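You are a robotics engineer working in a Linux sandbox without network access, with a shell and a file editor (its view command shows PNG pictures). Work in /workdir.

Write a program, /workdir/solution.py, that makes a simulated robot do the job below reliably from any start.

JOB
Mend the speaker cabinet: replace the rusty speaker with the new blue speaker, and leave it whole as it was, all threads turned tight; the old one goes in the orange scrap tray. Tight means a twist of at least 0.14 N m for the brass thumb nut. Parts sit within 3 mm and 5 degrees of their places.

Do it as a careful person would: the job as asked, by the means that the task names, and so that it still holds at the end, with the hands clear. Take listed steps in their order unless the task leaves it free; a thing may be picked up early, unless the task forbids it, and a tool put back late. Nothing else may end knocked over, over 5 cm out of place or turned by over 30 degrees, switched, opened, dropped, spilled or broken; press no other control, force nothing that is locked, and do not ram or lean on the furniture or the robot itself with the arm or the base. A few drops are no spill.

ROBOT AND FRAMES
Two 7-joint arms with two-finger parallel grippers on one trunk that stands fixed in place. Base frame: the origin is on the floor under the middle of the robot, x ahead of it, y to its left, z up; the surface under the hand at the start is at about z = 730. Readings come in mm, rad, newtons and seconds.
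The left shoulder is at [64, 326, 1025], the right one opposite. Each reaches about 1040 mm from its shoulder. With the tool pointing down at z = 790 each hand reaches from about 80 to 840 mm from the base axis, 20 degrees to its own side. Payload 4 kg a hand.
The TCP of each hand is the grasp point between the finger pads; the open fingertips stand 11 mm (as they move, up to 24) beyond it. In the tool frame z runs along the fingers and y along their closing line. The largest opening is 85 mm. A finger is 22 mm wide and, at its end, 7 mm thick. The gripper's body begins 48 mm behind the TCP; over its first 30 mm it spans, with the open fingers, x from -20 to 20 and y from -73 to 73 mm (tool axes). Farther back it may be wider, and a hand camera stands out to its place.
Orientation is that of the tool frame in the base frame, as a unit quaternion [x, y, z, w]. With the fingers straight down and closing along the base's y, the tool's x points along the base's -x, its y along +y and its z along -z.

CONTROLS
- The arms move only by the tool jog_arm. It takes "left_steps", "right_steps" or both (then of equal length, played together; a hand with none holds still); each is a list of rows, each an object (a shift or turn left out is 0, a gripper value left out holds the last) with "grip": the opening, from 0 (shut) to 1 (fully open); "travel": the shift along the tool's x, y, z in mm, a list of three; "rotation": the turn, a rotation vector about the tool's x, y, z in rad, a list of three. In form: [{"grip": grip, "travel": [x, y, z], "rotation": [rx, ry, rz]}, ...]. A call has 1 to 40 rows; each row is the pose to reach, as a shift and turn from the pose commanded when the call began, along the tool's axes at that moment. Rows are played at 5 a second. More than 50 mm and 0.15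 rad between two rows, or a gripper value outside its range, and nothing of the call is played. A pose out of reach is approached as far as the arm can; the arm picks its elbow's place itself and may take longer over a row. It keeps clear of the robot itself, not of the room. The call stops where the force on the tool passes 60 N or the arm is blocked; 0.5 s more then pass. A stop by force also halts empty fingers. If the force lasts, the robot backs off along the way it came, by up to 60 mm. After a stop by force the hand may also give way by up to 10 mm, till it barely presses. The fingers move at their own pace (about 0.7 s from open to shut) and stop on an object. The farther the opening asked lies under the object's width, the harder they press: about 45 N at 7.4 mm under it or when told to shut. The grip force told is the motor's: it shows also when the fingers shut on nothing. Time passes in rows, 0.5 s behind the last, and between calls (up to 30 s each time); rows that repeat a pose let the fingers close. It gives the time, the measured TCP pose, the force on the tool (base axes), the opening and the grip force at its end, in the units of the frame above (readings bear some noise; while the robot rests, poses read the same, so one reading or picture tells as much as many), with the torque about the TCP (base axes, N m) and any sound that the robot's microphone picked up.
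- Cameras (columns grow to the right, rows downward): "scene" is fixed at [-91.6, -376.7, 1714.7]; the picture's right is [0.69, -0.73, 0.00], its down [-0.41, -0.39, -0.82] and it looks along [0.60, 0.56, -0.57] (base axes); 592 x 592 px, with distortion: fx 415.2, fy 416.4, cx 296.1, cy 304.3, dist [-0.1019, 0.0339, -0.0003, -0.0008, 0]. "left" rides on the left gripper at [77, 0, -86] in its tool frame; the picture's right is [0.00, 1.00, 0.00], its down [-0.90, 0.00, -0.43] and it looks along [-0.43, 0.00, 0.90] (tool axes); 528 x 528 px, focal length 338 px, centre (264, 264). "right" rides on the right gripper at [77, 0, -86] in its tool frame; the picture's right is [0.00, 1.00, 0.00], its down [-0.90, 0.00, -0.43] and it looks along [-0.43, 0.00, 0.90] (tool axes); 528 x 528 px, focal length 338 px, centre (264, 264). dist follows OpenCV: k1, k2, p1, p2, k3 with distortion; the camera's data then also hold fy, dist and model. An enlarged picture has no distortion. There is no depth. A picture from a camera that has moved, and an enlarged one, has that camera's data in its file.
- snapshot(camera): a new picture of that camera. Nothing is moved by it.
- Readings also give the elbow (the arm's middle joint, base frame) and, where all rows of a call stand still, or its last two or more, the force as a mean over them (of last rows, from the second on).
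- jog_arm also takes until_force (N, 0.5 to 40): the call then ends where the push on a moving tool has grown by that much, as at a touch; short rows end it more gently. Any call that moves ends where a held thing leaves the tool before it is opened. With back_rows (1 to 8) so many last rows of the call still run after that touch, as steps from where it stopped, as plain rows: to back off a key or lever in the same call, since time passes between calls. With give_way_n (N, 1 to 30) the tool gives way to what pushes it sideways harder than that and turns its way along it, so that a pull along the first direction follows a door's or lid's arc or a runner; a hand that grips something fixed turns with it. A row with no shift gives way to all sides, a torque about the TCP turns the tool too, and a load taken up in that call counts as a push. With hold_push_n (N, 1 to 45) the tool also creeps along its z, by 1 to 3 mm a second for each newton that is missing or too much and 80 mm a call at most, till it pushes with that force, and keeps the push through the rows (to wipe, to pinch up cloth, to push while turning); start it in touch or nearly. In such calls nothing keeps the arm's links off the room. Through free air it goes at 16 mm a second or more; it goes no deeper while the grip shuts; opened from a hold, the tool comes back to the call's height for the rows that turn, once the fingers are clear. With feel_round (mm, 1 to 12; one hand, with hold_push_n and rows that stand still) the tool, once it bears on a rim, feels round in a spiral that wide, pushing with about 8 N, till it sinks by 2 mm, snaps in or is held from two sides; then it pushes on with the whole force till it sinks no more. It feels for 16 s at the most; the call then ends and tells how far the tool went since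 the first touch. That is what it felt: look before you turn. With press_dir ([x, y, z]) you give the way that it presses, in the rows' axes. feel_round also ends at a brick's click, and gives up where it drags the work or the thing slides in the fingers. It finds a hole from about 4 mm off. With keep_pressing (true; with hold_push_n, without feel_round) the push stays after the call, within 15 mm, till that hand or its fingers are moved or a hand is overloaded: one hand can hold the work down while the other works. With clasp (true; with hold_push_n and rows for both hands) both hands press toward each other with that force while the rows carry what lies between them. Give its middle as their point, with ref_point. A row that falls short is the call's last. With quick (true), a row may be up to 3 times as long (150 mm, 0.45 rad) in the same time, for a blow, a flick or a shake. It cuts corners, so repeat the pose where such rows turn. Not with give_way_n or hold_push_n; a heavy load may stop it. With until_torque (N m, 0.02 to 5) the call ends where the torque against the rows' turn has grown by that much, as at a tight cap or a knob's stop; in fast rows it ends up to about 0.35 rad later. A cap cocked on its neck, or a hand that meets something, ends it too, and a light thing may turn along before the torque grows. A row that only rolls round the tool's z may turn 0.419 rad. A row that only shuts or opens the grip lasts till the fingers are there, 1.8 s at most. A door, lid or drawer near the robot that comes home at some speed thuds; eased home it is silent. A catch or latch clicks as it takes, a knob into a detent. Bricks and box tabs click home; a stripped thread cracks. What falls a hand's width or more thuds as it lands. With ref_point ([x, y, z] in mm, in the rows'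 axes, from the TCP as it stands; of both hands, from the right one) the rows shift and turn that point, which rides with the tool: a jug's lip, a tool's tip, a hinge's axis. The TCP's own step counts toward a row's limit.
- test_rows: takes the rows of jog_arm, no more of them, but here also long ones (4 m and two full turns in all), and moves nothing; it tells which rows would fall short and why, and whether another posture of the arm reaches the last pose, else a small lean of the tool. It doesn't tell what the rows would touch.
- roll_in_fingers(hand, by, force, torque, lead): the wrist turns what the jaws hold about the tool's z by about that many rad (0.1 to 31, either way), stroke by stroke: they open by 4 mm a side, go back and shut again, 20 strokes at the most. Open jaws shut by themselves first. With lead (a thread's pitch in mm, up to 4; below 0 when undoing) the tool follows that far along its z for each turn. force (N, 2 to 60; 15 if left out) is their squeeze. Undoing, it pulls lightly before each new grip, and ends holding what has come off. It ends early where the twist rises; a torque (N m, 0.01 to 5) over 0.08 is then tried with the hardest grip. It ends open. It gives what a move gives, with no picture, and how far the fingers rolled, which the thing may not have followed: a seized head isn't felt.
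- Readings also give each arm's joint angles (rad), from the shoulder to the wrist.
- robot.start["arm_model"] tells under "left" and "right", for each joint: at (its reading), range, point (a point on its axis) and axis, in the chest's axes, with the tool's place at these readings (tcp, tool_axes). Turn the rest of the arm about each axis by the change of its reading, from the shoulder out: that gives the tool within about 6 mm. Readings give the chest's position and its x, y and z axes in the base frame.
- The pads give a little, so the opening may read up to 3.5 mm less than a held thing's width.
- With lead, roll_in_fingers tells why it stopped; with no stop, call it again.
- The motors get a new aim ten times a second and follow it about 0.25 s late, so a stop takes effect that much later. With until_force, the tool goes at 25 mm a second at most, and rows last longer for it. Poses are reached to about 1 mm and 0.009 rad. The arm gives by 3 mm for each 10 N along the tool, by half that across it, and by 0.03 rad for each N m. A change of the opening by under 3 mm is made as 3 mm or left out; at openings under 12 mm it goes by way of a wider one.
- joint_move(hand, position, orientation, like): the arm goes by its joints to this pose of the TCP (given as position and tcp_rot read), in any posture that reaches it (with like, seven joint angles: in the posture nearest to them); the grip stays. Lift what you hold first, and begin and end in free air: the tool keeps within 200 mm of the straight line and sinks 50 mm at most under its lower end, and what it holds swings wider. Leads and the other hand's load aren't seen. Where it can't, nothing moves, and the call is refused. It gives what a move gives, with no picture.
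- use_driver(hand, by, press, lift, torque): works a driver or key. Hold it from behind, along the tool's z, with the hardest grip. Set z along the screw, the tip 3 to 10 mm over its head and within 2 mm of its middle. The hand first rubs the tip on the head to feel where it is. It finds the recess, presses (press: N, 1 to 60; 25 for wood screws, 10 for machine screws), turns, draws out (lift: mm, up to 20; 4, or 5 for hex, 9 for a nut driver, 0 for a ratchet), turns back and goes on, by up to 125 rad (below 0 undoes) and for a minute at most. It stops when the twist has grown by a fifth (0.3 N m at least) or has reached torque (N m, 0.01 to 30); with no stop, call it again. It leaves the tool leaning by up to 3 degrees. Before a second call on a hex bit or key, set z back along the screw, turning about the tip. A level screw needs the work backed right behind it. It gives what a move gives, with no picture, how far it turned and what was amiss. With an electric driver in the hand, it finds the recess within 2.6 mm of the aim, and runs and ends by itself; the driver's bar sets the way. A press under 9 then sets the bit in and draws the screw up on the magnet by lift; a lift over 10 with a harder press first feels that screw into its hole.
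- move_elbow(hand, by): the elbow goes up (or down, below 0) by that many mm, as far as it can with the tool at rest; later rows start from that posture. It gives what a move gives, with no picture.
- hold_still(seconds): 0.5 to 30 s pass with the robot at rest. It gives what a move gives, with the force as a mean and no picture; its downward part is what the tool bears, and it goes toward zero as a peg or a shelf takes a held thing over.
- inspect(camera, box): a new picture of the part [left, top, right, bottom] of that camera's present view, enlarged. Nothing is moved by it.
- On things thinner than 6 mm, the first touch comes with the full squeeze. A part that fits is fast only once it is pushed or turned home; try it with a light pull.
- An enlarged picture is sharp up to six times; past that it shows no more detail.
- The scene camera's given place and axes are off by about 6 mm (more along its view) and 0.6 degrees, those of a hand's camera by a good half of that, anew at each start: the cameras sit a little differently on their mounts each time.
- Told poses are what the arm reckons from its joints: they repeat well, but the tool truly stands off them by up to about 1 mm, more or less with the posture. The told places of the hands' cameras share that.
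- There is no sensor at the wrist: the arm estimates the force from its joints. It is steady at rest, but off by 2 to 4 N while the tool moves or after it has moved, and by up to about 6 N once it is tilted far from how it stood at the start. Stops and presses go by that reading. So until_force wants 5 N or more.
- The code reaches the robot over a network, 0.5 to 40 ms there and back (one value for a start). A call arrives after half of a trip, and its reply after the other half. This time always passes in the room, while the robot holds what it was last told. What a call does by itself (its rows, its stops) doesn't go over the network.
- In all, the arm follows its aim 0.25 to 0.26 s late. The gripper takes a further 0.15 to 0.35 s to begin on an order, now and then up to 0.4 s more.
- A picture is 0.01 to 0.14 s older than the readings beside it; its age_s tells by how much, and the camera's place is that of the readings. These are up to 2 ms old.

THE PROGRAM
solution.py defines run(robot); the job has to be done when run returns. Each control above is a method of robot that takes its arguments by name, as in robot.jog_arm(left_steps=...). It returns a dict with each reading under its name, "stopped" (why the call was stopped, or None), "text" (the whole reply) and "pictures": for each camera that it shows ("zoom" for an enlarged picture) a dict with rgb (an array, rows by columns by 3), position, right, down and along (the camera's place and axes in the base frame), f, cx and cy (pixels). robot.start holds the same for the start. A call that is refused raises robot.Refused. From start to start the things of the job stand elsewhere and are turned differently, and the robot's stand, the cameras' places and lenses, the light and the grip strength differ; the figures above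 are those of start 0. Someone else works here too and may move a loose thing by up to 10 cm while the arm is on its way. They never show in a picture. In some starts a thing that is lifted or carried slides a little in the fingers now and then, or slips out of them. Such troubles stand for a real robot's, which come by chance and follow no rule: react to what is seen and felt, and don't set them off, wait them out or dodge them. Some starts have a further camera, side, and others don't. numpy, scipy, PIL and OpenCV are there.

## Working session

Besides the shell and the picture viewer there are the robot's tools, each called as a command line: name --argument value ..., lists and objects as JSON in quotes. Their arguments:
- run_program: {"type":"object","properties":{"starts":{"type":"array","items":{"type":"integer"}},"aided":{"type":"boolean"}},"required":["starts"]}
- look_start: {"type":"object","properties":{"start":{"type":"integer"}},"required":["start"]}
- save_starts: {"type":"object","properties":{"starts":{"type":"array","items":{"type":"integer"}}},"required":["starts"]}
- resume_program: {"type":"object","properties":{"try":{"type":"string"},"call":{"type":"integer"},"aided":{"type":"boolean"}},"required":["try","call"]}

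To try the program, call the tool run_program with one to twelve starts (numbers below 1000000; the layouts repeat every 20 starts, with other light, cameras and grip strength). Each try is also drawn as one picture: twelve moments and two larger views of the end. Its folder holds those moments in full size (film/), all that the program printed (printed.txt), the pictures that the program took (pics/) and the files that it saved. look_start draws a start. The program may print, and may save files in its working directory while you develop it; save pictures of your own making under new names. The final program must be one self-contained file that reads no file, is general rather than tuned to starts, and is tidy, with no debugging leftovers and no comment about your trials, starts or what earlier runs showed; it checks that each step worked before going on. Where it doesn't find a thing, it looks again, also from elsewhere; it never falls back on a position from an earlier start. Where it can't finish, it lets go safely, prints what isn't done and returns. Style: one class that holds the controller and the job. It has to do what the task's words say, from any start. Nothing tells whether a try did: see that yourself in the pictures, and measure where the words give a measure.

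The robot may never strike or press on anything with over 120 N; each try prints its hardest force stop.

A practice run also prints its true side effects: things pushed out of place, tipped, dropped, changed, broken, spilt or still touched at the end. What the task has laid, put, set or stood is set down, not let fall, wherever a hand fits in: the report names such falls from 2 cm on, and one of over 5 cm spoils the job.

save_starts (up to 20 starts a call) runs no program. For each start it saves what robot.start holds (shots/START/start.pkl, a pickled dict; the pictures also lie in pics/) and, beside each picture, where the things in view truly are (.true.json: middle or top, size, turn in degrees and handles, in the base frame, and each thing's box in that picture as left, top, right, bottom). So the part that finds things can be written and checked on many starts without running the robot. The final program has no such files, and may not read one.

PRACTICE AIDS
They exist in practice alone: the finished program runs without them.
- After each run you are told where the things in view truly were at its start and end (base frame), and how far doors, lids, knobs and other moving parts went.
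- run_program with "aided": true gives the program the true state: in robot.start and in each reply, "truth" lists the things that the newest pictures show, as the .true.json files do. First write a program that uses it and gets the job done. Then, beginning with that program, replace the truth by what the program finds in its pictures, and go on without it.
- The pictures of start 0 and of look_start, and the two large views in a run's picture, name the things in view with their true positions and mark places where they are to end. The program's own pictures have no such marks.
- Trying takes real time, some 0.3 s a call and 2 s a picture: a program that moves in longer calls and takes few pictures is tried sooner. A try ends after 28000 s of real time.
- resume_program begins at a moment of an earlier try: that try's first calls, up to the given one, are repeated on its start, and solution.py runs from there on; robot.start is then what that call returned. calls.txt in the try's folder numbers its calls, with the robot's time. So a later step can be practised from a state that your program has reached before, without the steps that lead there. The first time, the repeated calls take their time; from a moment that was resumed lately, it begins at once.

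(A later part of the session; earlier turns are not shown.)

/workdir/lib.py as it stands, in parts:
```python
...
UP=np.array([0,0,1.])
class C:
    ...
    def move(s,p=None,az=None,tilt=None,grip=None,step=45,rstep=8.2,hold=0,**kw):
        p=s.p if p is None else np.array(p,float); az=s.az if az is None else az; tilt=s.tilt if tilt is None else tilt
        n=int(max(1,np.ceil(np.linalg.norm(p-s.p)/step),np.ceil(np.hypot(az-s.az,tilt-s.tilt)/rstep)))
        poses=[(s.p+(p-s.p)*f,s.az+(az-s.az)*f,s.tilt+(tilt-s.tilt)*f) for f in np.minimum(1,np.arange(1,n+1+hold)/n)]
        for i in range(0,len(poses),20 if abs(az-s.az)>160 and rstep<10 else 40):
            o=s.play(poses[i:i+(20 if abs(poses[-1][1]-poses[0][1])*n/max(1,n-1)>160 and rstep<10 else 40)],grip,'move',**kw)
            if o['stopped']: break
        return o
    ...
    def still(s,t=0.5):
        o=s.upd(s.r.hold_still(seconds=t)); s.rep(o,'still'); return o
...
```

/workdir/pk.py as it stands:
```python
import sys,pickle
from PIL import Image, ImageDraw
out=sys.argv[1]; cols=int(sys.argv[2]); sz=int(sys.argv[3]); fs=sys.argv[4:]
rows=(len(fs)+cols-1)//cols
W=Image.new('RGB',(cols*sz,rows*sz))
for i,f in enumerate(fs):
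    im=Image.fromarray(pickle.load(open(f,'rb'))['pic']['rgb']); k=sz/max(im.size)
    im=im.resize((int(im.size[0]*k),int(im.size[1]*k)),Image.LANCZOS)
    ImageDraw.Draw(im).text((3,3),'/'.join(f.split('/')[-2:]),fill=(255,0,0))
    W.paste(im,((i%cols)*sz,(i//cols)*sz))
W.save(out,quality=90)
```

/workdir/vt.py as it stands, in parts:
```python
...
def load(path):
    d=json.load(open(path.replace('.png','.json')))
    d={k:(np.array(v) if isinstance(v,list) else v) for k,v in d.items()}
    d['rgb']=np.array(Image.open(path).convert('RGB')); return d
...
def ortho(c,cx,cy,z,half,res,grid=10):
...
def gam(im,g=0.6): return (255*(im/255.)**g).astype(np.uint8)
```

View /tmp/a.jpg

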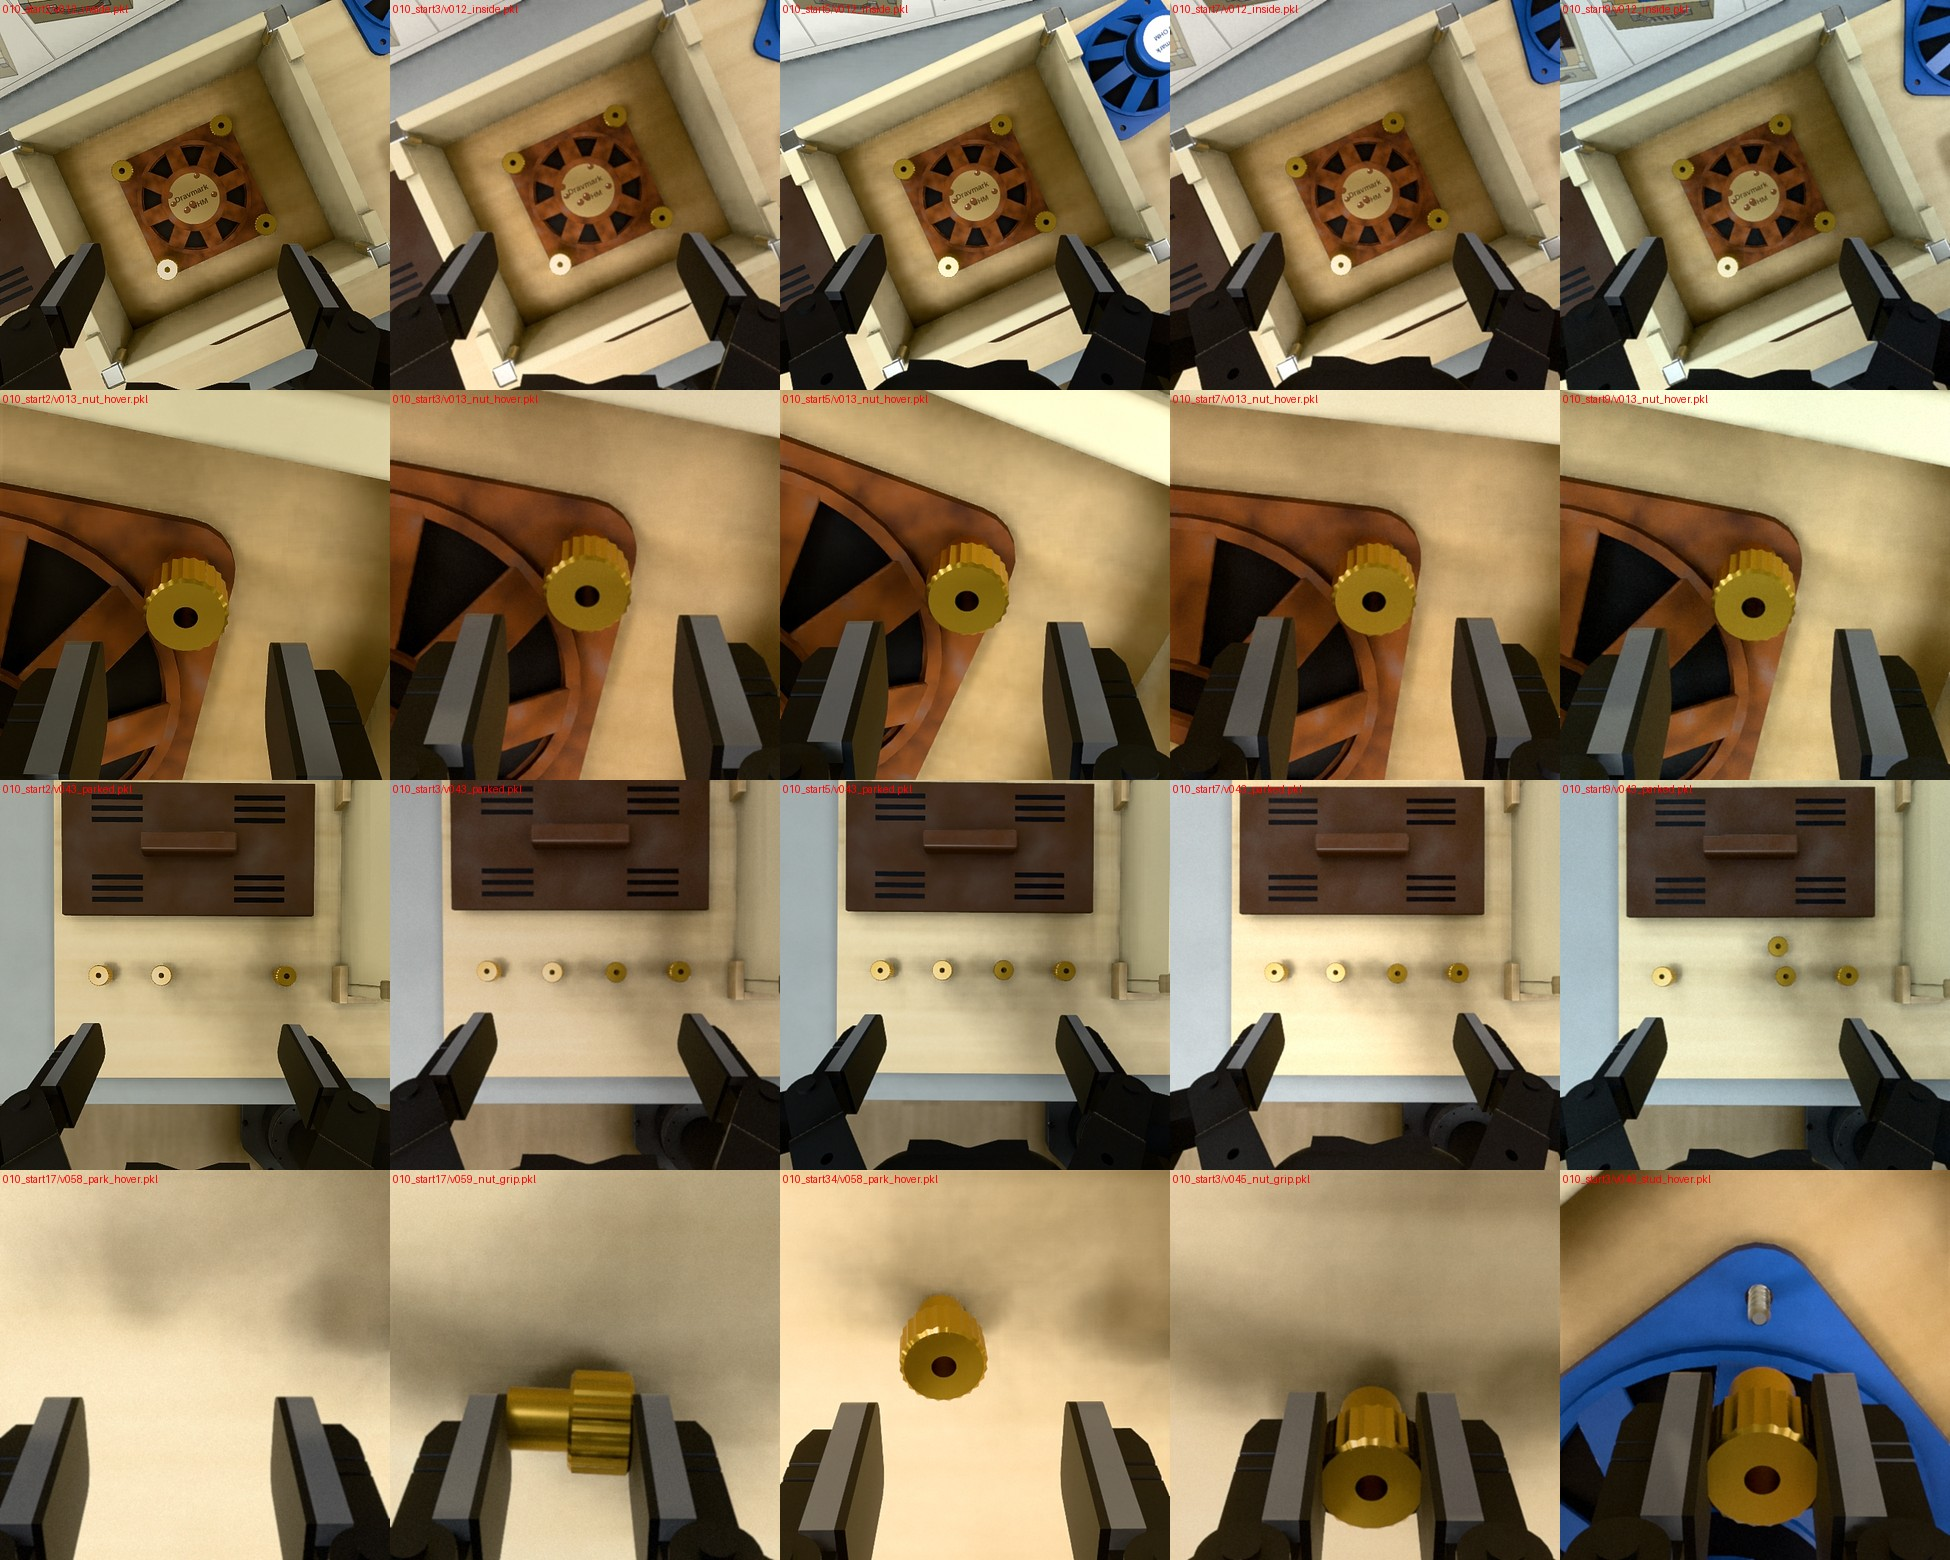

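```bash
cd /workdir && cat > /tmp/o.py <<'E'
import sys; sys.path.insert(0,'/workdir')
from vt import *; import pickle,glob
d=pickle.load(open('runs/010_start2/v003_calib.pkl','rb')); c={k:np.array(v) if isinstance(v,list) else v for k,v in d['pic'].items()}
a=gam(ortho(c,681,140,817,140,0.28,grid=10))
fs=sorted(glob.glob('runs/010_start2/v00[2-9]*.pkl'))+['runs/010_start2/v010_panel_held.pkl']
ims=[cv2.resize(gam(pickle.load(open(f,'rb'))['pic']['rgb'],.8),(333,333)) for f in fs]
b=np.vstack([np.hstack(ims[i:i+3]) for i in (0,3,6)])
Image.fromarray(np.hstack([a[:999],b])).save('/tmp/a.jpg',quality=90)
for t in d['truth']: print(t)
E
python3 /tmp/o.py
```

```text
{'name': 'new blue speaker', 'centre': [800.0, -152.0, 766.0], 'size': [120.0, 120.0, 48.0], 'yaw': 5.0, 'tilt': 0, 'foot_top_z': [742.0, 790.0]}
{'name': 'brass thumb nut', 'centre': [632.0, 189.0, 774.0], 'size': [20.0, 20.0, 24.0], 'yaw': -90.0, 'tilt': 0, 'foot_top_z': [762.0, 786.0]}
{'name': 'brass thumb nut', 'centre': [632.0, 91.0, 774.0], 'size': [20.0, 20.0, 24.0], 'yaw': -90.0, 'tilt': 0, 'foot_top_z': [762.0, 786.0]}
{'name': 'brown back panel', 'centre': [681.0, 140.0, 818.0], 'size': [250.0, 130.0, 30.0], 'yaw': -90.0, 'tilt': 0, 'foot_top_z': [803.0, 833.0]}
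{'name': 'rusty speaker', 'centre': [681.0, 140.0, 782.0], 'size': [120.0, 120.0, 48.0], 'yaw': -90.0, 'tilt': 0, 'foot_top_z': [758.0, 806.0]}
{'name': 'cab scrap', 'top': [568.0, -170.0, 746.0], 'size': [169.0, 149.0], 'yaw': -90.0}
{'name': 'cream speaker cabinet', 'centre': [670.0, 140.0, 779.0], 'size': [250.0, 242.0, 75.0], 'yaw': -90.0, 'tilt': 0, 'foot_top_z': [742.0, 817.0]}
{'name': 'speaker cabinet work board', 'centre': [646.0, 140.0, 744.0], 'size': [850.0, 330.0, 28.0], 'yaw': -90.0, 'tilt': 0, 'foot_top_z': [730.0, 758.0]}
{'name': 'speaker cabinet leaflet', 'centre': [973.0, 154.0, 863.0], 'size': [420.0, 193.0, 265.0], 'yaw': -86.0, 'tilt': 0, 'foot_top_z': [730.0, 995.0]}
{'name': 'orange scrap tray', 'centre': [568.0, -170.0, 756.0], 'size': [175.0, 155.0, 28.0], 'yaw': -90.0, 'tilt': 0, 'foot_top_z': [742.0, 770.0]}
{'name': 'black power plug', 'centre': [882.0, -129.0, 736.0], 'size': [12.0, 12.0, 38.0], 'yaw': 0.0, 'tilt': 90, 'foot_top_z': [728.0, 743.0]}
{'name': 'purple jack plug', 'centre': [840.0, 422.0, 736.0], 'size': [14.0, 14.0, 64.0], 'yaw': -180.0, 'tilt': 90, 'foot_top_z': [727.0, 746.0]}
{'name': 'purple jack plug', 'centre': [882.0, 422.0, 736.0], 'size': [14.0, 14.0, 64.0], 'yaw': 180.0, 'tilt': 90, 'foot_top_z': [727.0, 746.0]}
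```

View /tmp/a.jpg

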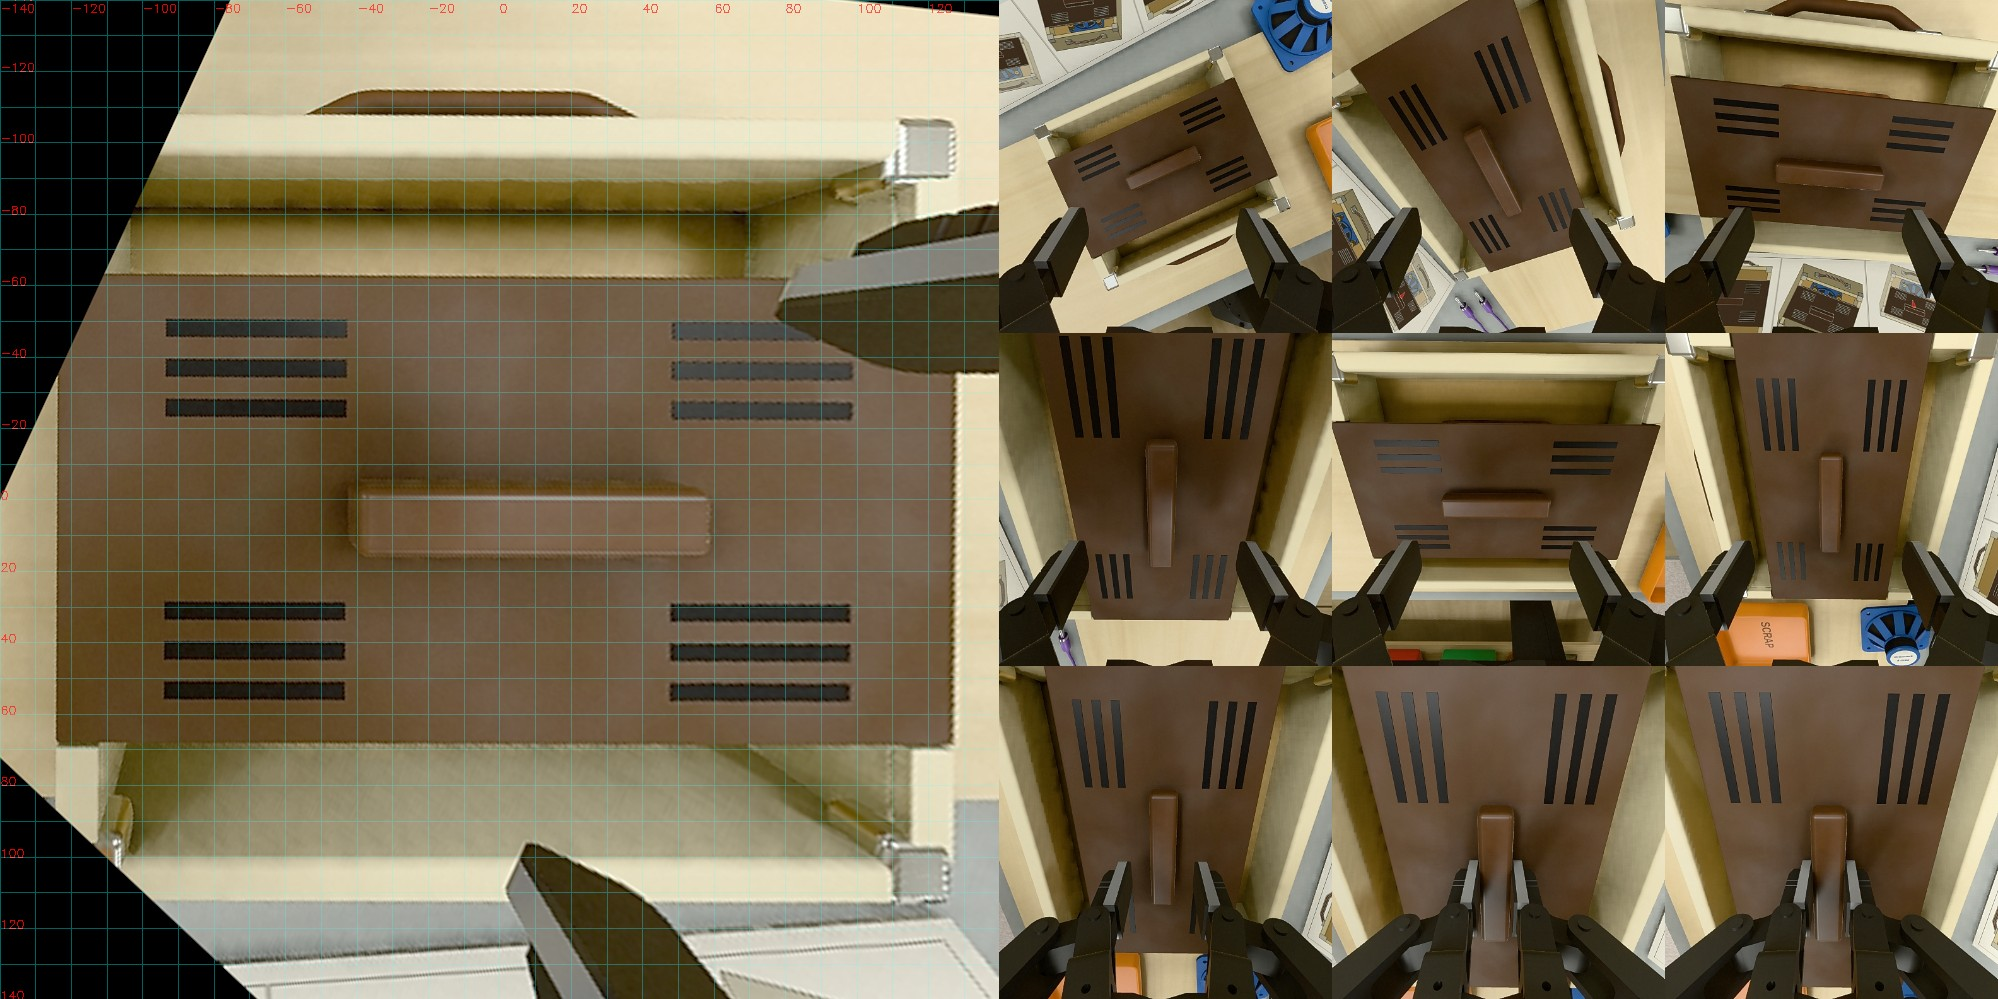

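```bash
cd /workdir && head -5 runs/010_start19/calls.txt | cut -c1-300; grep -n " 61[0-9]\.[0-9]" runs/010_start19/calls.txt | cut -c1-300; grep -ho "stopped in row[^]]*" runs/00*/printed.txt runs/010*/printed.txt | sed 's/[0-9]\+/N/g' | sort | uniq -c | sort -rn | cut -c1-420 | head; cat kin.py; python3 - <<'E'
import pickle,numpy as np
for f in ('v012_inside','v013_nut_hover'):
    d=pickle.load(open(f'runs/010_start2/{f}.pkl','rb')); p=d['pic']; P,R=d['pose']
    print({k:v for k,v in p.items() if k!='rgb'},p['rgb'].shape); print(R.T@(np.array(p['position'])-P),R.T@np.array(p['along']),R.T@np.array(p['right']))
d=pickle.load(open('shots/0/start.pkl','rb')); print(d['arm_model']['left'])
E
sed -n 1,3p runs/010_start19/printed.txt | cut -c1-300; awk '{print $1,$2,$3,$4,$5,$6}' runs/010_start19/printed.txt | head -0; grep -o "^ *[0-9.]* [a-z]* .*q4,7 [-0-9. ]*" runs/010_start19/printed.txt | awk '$1>560 && $1<617' | sed 's/err.*q4,7/q/' 
```

```text
1 14.8 s joint_move
2 23.6 s joint_move
3 23.6 s snapshot
4 24.8 s jog_arm
5 25.8 s hold_still
272:272 612.4 s jog_arm
273:273 614.5 s jog_arm
274:274 614.5 s snapshot
275:275 616.5 s jog_arm
276:276 616.5 s snapshot
    130 stopped in row N (left hand): the force on the tool changed by as much as was asked; the commanded pose now lies on the row's line, as far along as th"
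     92 stopped in row N (left hand): the torque grew by the amount asked; the commanded pose is now the measured one'
     46 stopped in row N (left hand): the force on the tool changed by as much as was asked; the commanded pose now lies on the row's line, as far along as t"
      7 stopped in row N (left hand): the held thing left the tool; the commanded pose is now the measured one'
      6 stopped in row N (left hand): the force on the tool passed its limit at N N (the readings are from after the stop); the commanded pose is now the mea'
      4 stopped in row N (left hand): the arm was blocked; the commanded pose is now the measured one'
      1 stopped in row N (left hand): the force on the tool changed by as much as was asked; the commanded pose now lies on the row's line, as far along as the tool got 
      1 stopped in row N (left hand): the force on the tool changed by as much as was asked; the commanded pose now lies on the row's line, as far along as the tool got
import pickle, numpy as np
from scipy.spatial.transform import Rotation as Rot
st=pickle.load(open('shots/14/start.pkl','rb'))
def fk(m,q):
    R=np.eye(3); t=np.zeros(3); pts=[]
    for a0,p,ax,qi in zip(m['at'],m['point'],m['axis'],q):
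        ax=np.array(ax); ax/=np.linalg.norm(ax); p=np.array(p)
        pts.append(R@p+t)
        Ri=Rot.from_rotvec(ax*(qi-a0)).as_matrix()
        t=t+R@(p-Ri@p); R=R@Ri
    return R@np.array(m['tcp'])+t, R@np.array(m['tool_axes']).T, pts
if __name__=='__main__':
  for h in ['left','right']:
    m=st['arm_model'][h]
    p,R,pts=fk(m,[0]*7); print(h,np.round(p,1),np.round(R,3)); print(np.round(pts,1))
  m=st['arm_model']['right']
  p,R,pts=fk(m,[0.262, 1.306, -0.497, 0.028, 0.494, 1.808, 2.864]); print(p+[0,0,1024.8],np.round(R,3),np.linalg.norm(pts[5]-np.array([60,-330,0])))
  for s in range(20):
    st=pickle.load(open(f'shots/{s}/start.pkl','rb'))
    print(s,st['left_joint angles'],st['right_joint angles'],st['left_tcp_rot'],st['right_tcp_rot'], st['arm_model']['left']['point'][0])
{'position': array([ 682.2,  139.6, 1011.4]), 'right': array([-0.42  , -0.9076, -0.0028]), 'down': array([-0.9075,  0.4199,  0.007 ]), 'along': array([-0.0052,  0.0055, -1.    ]), 'f': 337.7, 'cx': 264.0, 'cy': 264.0, 'age_s': 0.033} (528, 528, 3)
[ 76.65583428  -0.26000082 -86.63432039] [-4.31370090e-01  8.80305951e-04  9.02206385e-01] [-3.36844043e-05  1.00007230e+00 -1.00054716e-03]
{'position': array([557.1, 174.5, 918.4]), 'right': array([-0.1963,  0.9805,  0.0017]), 'down': array([0.885 , 0.1765, 0.4309]), 'along': array([ 0.4222,  0.0861, -0.9024]), 'f': 891.6, 'cx': 264.0, 'cy': 221.8, 'age_s': 0.051} (528, 528, 3)
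[ 76.7235063    0.34705341 -86.51452557] [-4.30707882e-01  2.81045987e-04  9.02486815e-01] [1.23985415e-03 9.99957603e-01 2.90409652e-04]
{'at': [2.28167, -0.71611, 1.44339, 1.59034, 0.71192, 1.63956, 2.32146], 'range': [[-3.05433, 3.05433], [-2.19911, 2.19911], [-3.05433, 3.05433], [0.03491, 2.53073], [-3.05433, 3.05433], [-2.04204, 2.04204], [-3.05433, 3.05433]], 'point': [[60.0, 330.0, -128.4], [64.1, 326.5, 0.0], [159.0, 427.0, 158.7], [245.4, 528.6, 321.6], [383.5, 373.4, 340.0], [455.5, 296.1, 347.3], [455.5, 296.0, 179.8]], 'axis': [[0.0, 0.0, -1.0], [0.7578, -0.6525, 0.0], [0.4283, 0.4975, 0.7544], [0.5845, 0.4841, -0.6511], [0.6806, -0.7294, 0.0686], [0.7311, 0.6822, 0.0009], [0.0005, 0.0007, -1.0]], 'slides': [False, False, False, False, False, False, False], 'tcp': [455.5, 296.1, 37.8], 'tool_axes': [[-1.0, -0.0002, -0.0005], [-0.0002, 1.0, 0.0007], [0.0005, 0.0007, -1.0]]}
  23.6 joint [ 600.1   59.7 1079.7] -20/25 err [0. 0. 0.] [ 0.2 -0.  -0. ] F [-2.6, -0.1, 1.4] Tz 0.17 g 85.3 0.0 q4,7 1.33 -0.23 
[0.405, 0.408, -0.141, 1.33, 0.157, 0.981, -0.23]
    true new blue speaker [789.0, -217.0, 766.0] 161.0 0
 561.0 swing [727.9  37.8 804.8] 51/15 q 0.483 -1.227 
 561.9 move  [727.9  37.5 808.5] 51/15 q 0.464 -1.236 
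 562.8 grip  [727.8  37.4 809.2] 51/15 q 0.475 -1.232 
 563.7 move  [727.5  35.3 839.5] 51/15 q 0.431 -1.236 
 564.4 move  [728.   36.3 864.9] 51/15 q 0.356 -1.251 
 566.9 move  [585.7 279.7 864.7] 0/15 q 1.785 -0.024 
 567.8 move  [586.7 279.2 788.9] 0/15 q 1.841 -0.009 
 569.5 move  [586.2 278.4 779.5] 0/15 q 1.845 -0.009 
 570.6 grip  [586.1 278.4 779.5] 0/15 q 1.845 -0.009 
 571.7 move  [586.9 278.6 871.9] 0/15 q 1.773 -0.031 
 574.0 move  [652.9 102.8 900.7] -25/25 q 1.559 0.119 
 576.9 move  [ 535.1 -186.7  948.3] -45/30 q 1.339 -0.096 
 580.6 move  [678.8  85.3 868. ] 45/15 q 0.984 -1.136 
 583.3 move  [679.1  85.8 813. ] 45/15 q 1.04 -1.145 
 585.3 grip  [678.5  85.5 813.9] 45/15 q 1.03 -1.147 
 586.4 move  [679.1  85.2 818.2] 45/15 q 1.023 -1.145 
 587.6 move  [678.9  85.6 824.8] 45/15 q 1.018 -1.143 
 588.7 move  [680.   85.8 831.2] 45/15 q 1.011 -1.141 
 589.8 move  [679.3  86.1 837. ] 45/15 q 1.005 -1.141 
 590.9 move  [679.4  86.7 887.3] 45/15 q 0.944 -1.119 
 594.4 move  [ 566.5 -219.6  888. ] -45/15 q 0.742 -0.028 
 595.4 move  [ 567.  -219.7  838.6] -45/15 q 0.813 -0.03 
 598.5 move  [ 566.4 -219.9  801.8] -45/15 q 0.852 -0.031 
 599.6 grip  [ 566.3 -219.9  802. ] -45/15 q 0.85 -0.031 
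 600.5 move  [ 566.2 -218.9  886.8] -45/15 q 0.75 -0.033 
 603.4 move  [652.7 100.8 853.6] -25/25 q 1.604 0.155 
 604.4 still [652.6 100.8 853.5] -25/25 q 1.604 0.155 
 606.9 move  [ 676.1 -145.1  934.1] -35/40 q 1.262 -0.031 
 609.1 move  [ 784.2 -214.2  866.7] -35/45 q 0.723 -0.024 
 612.4 move  [ 784.2 -213.8  796.7] -35/45 q 0.745 -0.024 
 614.5 grip  [ 784.1 -213.7  797. ] -35/45 q 0.744 -0.023 
 616.5 move  [ 770.8 -203.4  808.6] -35/45 q 0.714 -0.026 
```

```bash
cd /workdir && cp solution.py aided_v1.py && cat lib.py > solution.py && cat >> solution.py <<'E'
def run(robot):
    c=C(robot); o=c.still()
    def show(o): print(o['left_joint angles'],o['left_elbow'],o['right_joint angles'],o['right_elbow'],o['right_position'])
    show(o); robot.snapshot(camera='scene')
    c.az,c.tilt=-35,45
    print(robot.test_rows(left_steps=[{'travel':(c.R.T@np.array([0,0,90.])).tolist()}])['text'])
    for i in range(5):
        o=c.move(c.p+18*UP,step=20); show(o)
    robot.snapshot(camera='scene')
E
```

```text
(no output)
```

resume_program --try "010_start19" --call 274

```text
start 19: the program ran to its end; ended at 620 s after 9 calls; force stops 0; side effects: cab speaker is still touched; picture: runs/011_start19/film.png
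truly, at the start (base frame, mm): new blue speaker middle [789.0, -217.0, 766.0], turned 161.0 degrees; brass thumb nut middle [632.0, 139.0, 774.0], turned -90.0 degrees; brass thumb nut middle [632.0, 41.0, 774.0], turned -90.0 degrees; brown back panel middle [681.0, 90.0, 818.0], turned -90.0 degrees; rusty speaker middle [681.0, 90.0, 782.0], turned -90.0 degrees; cab scrap top [568.0, -220.0, 746.0], turned -90.0 degrees; orange scrap tray middle [568.0, -220.0, 756.0], turned -90.0 degrees; cream speaker cabinet middle [670.0, 90.0, 779.0], turned -90.0 degrees; speaker cabinet work board middle [646.0, 90.0, 744.0], turned -90.0 degrees
truly, at the end (base frame, mm): new blue speaker middle [782.0, -212.0, 820.0], turned 161.0 degrees; brass thumb nut middle [591.0, 459.0, 754.0], turned 157.0 degrees; brass thumb nut middle [590.0, 399.0, 754.0], turned 157.0 degrees; brass thumb nut middle [590.0, 339.0, 754.0], turned 156.0 degrees; brass thumb nut middle [589.0, 278.0, 754.0], turned -111.0 degrees; brown back panel middle [715.0, 375.0, 757.0], turned -90.0 degrees; rusty speaker middle [570.0, -223.0, 770.0], turned -180.0 degrees; cab scrap top [568.0, -220.0, 746.0], turned -90.0 degrees; black power plug middle [840.0, -179.0, 736.0], turned 0.0 degrees; black power plug middle [882.0, -179.0, 736.0], turned 0.0 degrees; black power lead middle [861.0, -291.0, 733.0]; orange scrap tray middle [568.0, -220.0, 756.0], turned -90.0 degrees; cream speaker cabinet middle [670.0, 89.0, 779.0], turned -90.0 degrees; speaker cabinet work board middle [646.0, 90.0, 744.0], turned -90.0 degrees; speaker cabinet leaflet middle [993.0, 97.0, 863.0], turned -89.0 degrees; xylophone leaflet middle [925.0, -352.0, 513.0], turned -90.0 degrees
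 615.5 still [ 784.1 -213.5  796.7] -35/45 err [0.1 0.1 0. ] [-0.2 -0.  -0. ] F [-2.9, 1.0, 2.6] Tz 0.34 g 53.7 45.5 q4,7 0.744 -0.021 
[0.67, 1.269, 0.065, 0.744, -0.052, 0.342, -0.021] [377.9, 84.1, 1149.1] [-0.288, 0.073, 0.408, 1.679, -0.028, 1.398, -2.443] [90.1, -345.0, 1444.0] [330.1, -540.1, 1080.2]
every row is in reach
 616.2 move  [ 781.9 -212.3  801.3] -35/45 err [ -2.1   1.3 -13.4] [ 0.3  0.7 -0.1] F [-2.0, -0.6, -3.8] Tz 0.09 g 53.7 45.4 q4,7 0.742 -0.024 
[0.672, 1.258, 0.065, 0.742, -0.052, 0.368, -0.024] [377.0, 85.0, 1153.1] [-0.288, 0.073, 0.408, 1.679, -0.028, 1.398, -2.443] [90.1, -345.0, 1444.0] [330.2, -540.1, 1080.1]
 617.0 move  [ 779.4 -211.   807. ] -35/45 err [ -4.6   2.6 -25.7] [ 0.8  1.3 -0.1] F [-2.3, -1.7, -5.0] Tz 0.33 g 53.7 45.8 q4,7 0.737 -0.026 
[0.672, 1.248, 0.066, 0.737, -0.051, 0.398, -0.026] [375.9, 86.0, 1158.0] [-0.288, 0.073, 0.408, 1.679, -0.028, 1.398, -2.443] [90.1, -345.0, 1444.0] [330.2, -540.1, 1080.1]
 618.2 move  [ 777.3 -208.4  814.4] -35/45 err [0. 0. 0.] [ 1.3  1.9 -0. ] F [-2.3, -1.2, -3.9] Tz 0.28 g 53.7 45.0 q4,7 0.735 -0.024 ['stops so far: 1', 'stopped in row 1 (left hand): the arm was blocked; the commanded pose is now the measured one']
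[0.672, 1.234, 0.065, 0.735, -0.049, 0.429, -0.024] [374.1, 87.0, 1164.0] [-0.288, 0.073, 0.408, 1.679, -0.028, 1.398, -2.443] [90.1, -345.0, 1444.0] [330.2, -540.1, 1080.1]
 618.9 move  [ 774.7 -207.1  819. ] -35/45 err [ -2.6   1.3 -13.4] [ 0.8  0.5 -0. ] F [-1.8, 0.3, -5.7] Tz -0.09 g 53.7 45.5 q4,7 0.799 -0.028 ['stops so far: 1']
[0.677, 1.208, 0.07, 0.799, -0.045, 0.367, -0.028] [370.2, 88.2, 1173.9] [-0.288, 0.073, 0.408, 1.679, -0.028, 1.398, -2.443] [90.1, -345.0, 1444.0] [330.2, -540.1, 1080.1]
 619.6 move  [ 776.8 -208.4  850.6] -35/45 err [-0.5  0.   0.2] [-0.1  0.   0.1] F [-1.9, -0.9, -3.1] Tz 0.32 g 53.7 44.9 q4,7 0.798 -0.024 ['stops so far: 1']
[0.672, 1.168, 0.063, 0.798, -0.045, 0.391, -0.024] [366.1, 93.0, 1190.0] [-0.288, 0.073, 0.408, 1.679, -0.028, 1.398, -2.443] [90.1, -345.0, 1444.0] [330.2, -540.1, 1080.1]
```

```bash
cd /workdir && python3 - <<'E'
import re,glob
for s in (3,5,6,7,10,11,17,34,2,9):
    L=open(f'runs/010_start{s}/printed.txt').read().split('\n')
    idx=[i for i,l in enumerate(L) if l.startswith('turns')][4:]
    for k,i in enumerate(idx):
        on=[l for l in L[max(0,i-130):i] if 'true brass' in l][-1].split(']')[1].split()[0]
        out=[];
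        for l in L[i+1:i+22]:
            if l.startswith('nut'): break
            if 'true brass' in l: out.append('<%d>'%((float(on)-float(l.split(']')[1].split()[0])+180)%360-180))
            m=re.search(r'^ *[\d.]+ (\w+).* (-?\d+)/(\d+) err \[.*?\] \[(.*?)\].*Tz (\S+) g (\S+) (\S+)',l)
            if m: out.append({'grip':'g%d:'%float(m[7]),'rif':'rif'+('T' if 'twist' in l else '-')+':','roll':'r','swing':'s'}.get(m[1],'!' if 'torque grew' in l else '')+'%d'%(float(m[5])*100))
        print(s,k,L[i][6:10],' '.join(out))
E
```

```text
3 0 5.99 g0:1 <25> r16 11 g45:2 !7 g0:16 <25> rifT:3 <31> -10
3 1 5.96 g0:8 <13> r4 3 g45:9 11 12 22 15 11 -2 -18 0 36 56 g0:10 <30> rifT:8 <32> 2
3 2 5.97 g0:7 <22> r9 5 g46:1 !-7 g0:8 <22> rifT:20 <26> 3
3 3 5.94 g0:10 <10> r3 4 g45:9 30 20 26 25 23 14 15 -2 25 38 g0:14 <30> rifT:16 <32> 21 -12
5 0 5.34 g0:12 <149> r-1 -1 g42:1 -10 g0:-12 <-128> rif-:24 <-70> 13
5 1 5.95 g0:13 <15> r21 21 g42:35 40 24 64 36 34 26 14 1 7 35 g0:10 <32> rifT:7 <32> 28
5 2 6.02 g0:23 <23> r6 3 g42:4 !-16 g0:-5 <23> rifT:8 <27> -9
5 3 5.95 g0:-22 <14> r28 28 g42:48 50 16 28 17 10 13 10 3 44 39 g0:0 <31> rifT:3 <32> -19 16
6 0 5.23 g0:-6 <111> r1 -1 g51:0 7 g0:7 <-171> rif-:-1 <-114> 7
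6 1 5.41 g0:-2 <-175> r1 0 g51:5 9 6 11 2 -1 -7 -18 -28 -13 -13 g0:-21 <-114> rif-:-11 <-57> -4
6 2 6.01 g0:-18 <18> r-13 -16 g51:-15 !-32 g0:-18 <20> rifT:-16 <30> -11
6 3 5.94 g0:-8 <9> r-13 -10 g52:-6 18 13 16 6 6 4 -11 -19 9 8 g0:-27 <30> rifT:-14 <34> -1 -11
7 0 5.97 g0:14 <24> r25 26 g52:12 !3 g0:14 <26> rifT:3 <29> 11
7 1 5.95 g0:6 <14> r2 2 g51:14 27 30 56 45 34 40 23 22 4 14 g0:4 <36> rifT:4 <36> 13
7 2 5.97 g0:11 <22> r21 19 g52:12 !5 g0:18 <22> rifT:23 <26> 8
7 3 6.01 g0:37 <21> s28 30 g51:27 40 26 12 10 16 19 47 43 43 51 g0:21 <53> 15 24 36
10 0 5.90 g0:5 <-10> r-8 -3 g43:-11 !0 g0:7 <3> rifT:-9 <19> -6
10 1 6.82 g0:1 <-64> r3 2 g42:-4 -6 -4 20 8 13 15 27 35 42 24 g0:5 <-25> rifT:2 <-24> -3
10 2 5.96 g0:-6 <20> r-3 -13 g43:-17 !-35 g0:-14 <21> rifT:-13 <26> -12
10 3 5.13 g0:0 <59> r8 5 g42:-2 -5 -9 -5 7 6 1 -9 12 -19 -2 g0:2 <122> rif-:9 <-180> -7 -15
11 0 5.97 g0:-1 <21> r10 0 g42:-5 !-11 g0:0 <21> rifT:-7 <31> -5
11 1 5.97 g0:-3 <21> r-4 20 g42:2 26 37 48 32 28 23 15 1 -18 14 g0:5 <32> rifT:0 <32> -4
11 2 5.93 g0:2 <4> r0 3 g41:18 !-15 g0:-1 <12> rifT:2 <30> -2
11 3 6.01 g0:4 <25> r-6 -2 g41:-15 19 28 25 31 36 17 5 -4 -12 5 g0:-6 <33> rifT:-1 <34> 5 -5
17 0 5.97 g0:4 <23> r10 10 g43:12 !0 g0:25 <25> rifT:3 <30> 4
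17 1 6.02 g0:13 <37> r3 7 g44:5 5 4 18 15 33 26 42 52 25 36 g0:10 <63> rifT:5 <63> 22
17 2 8.61 g0:6 <-72> r0 -1 g41:-4 13 g0:6 <-72> rif-:4 <-72> 7
17 3 6.02 g0:19 <35> r15 4 g44:-4 -5 -11 27 43 42 36 44 37 22 14 g0:7 <50> rifT:16 <50> 11 12
34 0 6.06 g0:-8 <39> r-14 -14 g51:1 !-24 g0:-4 <38> rifT:-13 <43> 1
34 1 5.69 g0:11 <-110> r-10 -13 g52:-7 -1 -4 -7 0 0 -2 4 7 2 8 g0:7 <-53> rif-:-11 <3> 11
34 2 6.26 g0:7 <21> s17 15 g51:26 27 -22 -9 -27 18 5 14 26 3 -3 g0:4 <35> -5 -4 -2
2 0 5.99 g0:1 <0> r2 5 g44:19 !-19 g0:-2 <13> rifT:0 <31> -5
2 1 5.99 g0:3 <8> r16 14 g44:20 21 10 18 15 22 10 -1 0 18 36 g0:-5 <29> rifT:1 <34> 8
9 0 5.97 g0:7 <-3> r6 0 g43:7 !5 g0:4 <11> rifT:5 <27> 5
9 1 5.94 g0:-10 <7> r-5 -6 g43:-9 !-2 g0:0 <14> rifT:13 <26> 4
9 2 6.04 g0:-8 <13> r7 7 g43:1 -17 10 28 25 36 44 45 28 20 3 g0:-3 <33> rifT:0 <33> 6 3
```

```bash
cd /workdir && python3 pk.py /tmp/a.jpg 4 490 runs/010_start3/v03{2,3,5,8}_*.pkl runs/010_start7/v0{33,42,27,30}_*.pkl runs/010_start34/v0{35,38,46,31}_*.pkl
```

```text
(no output)
```

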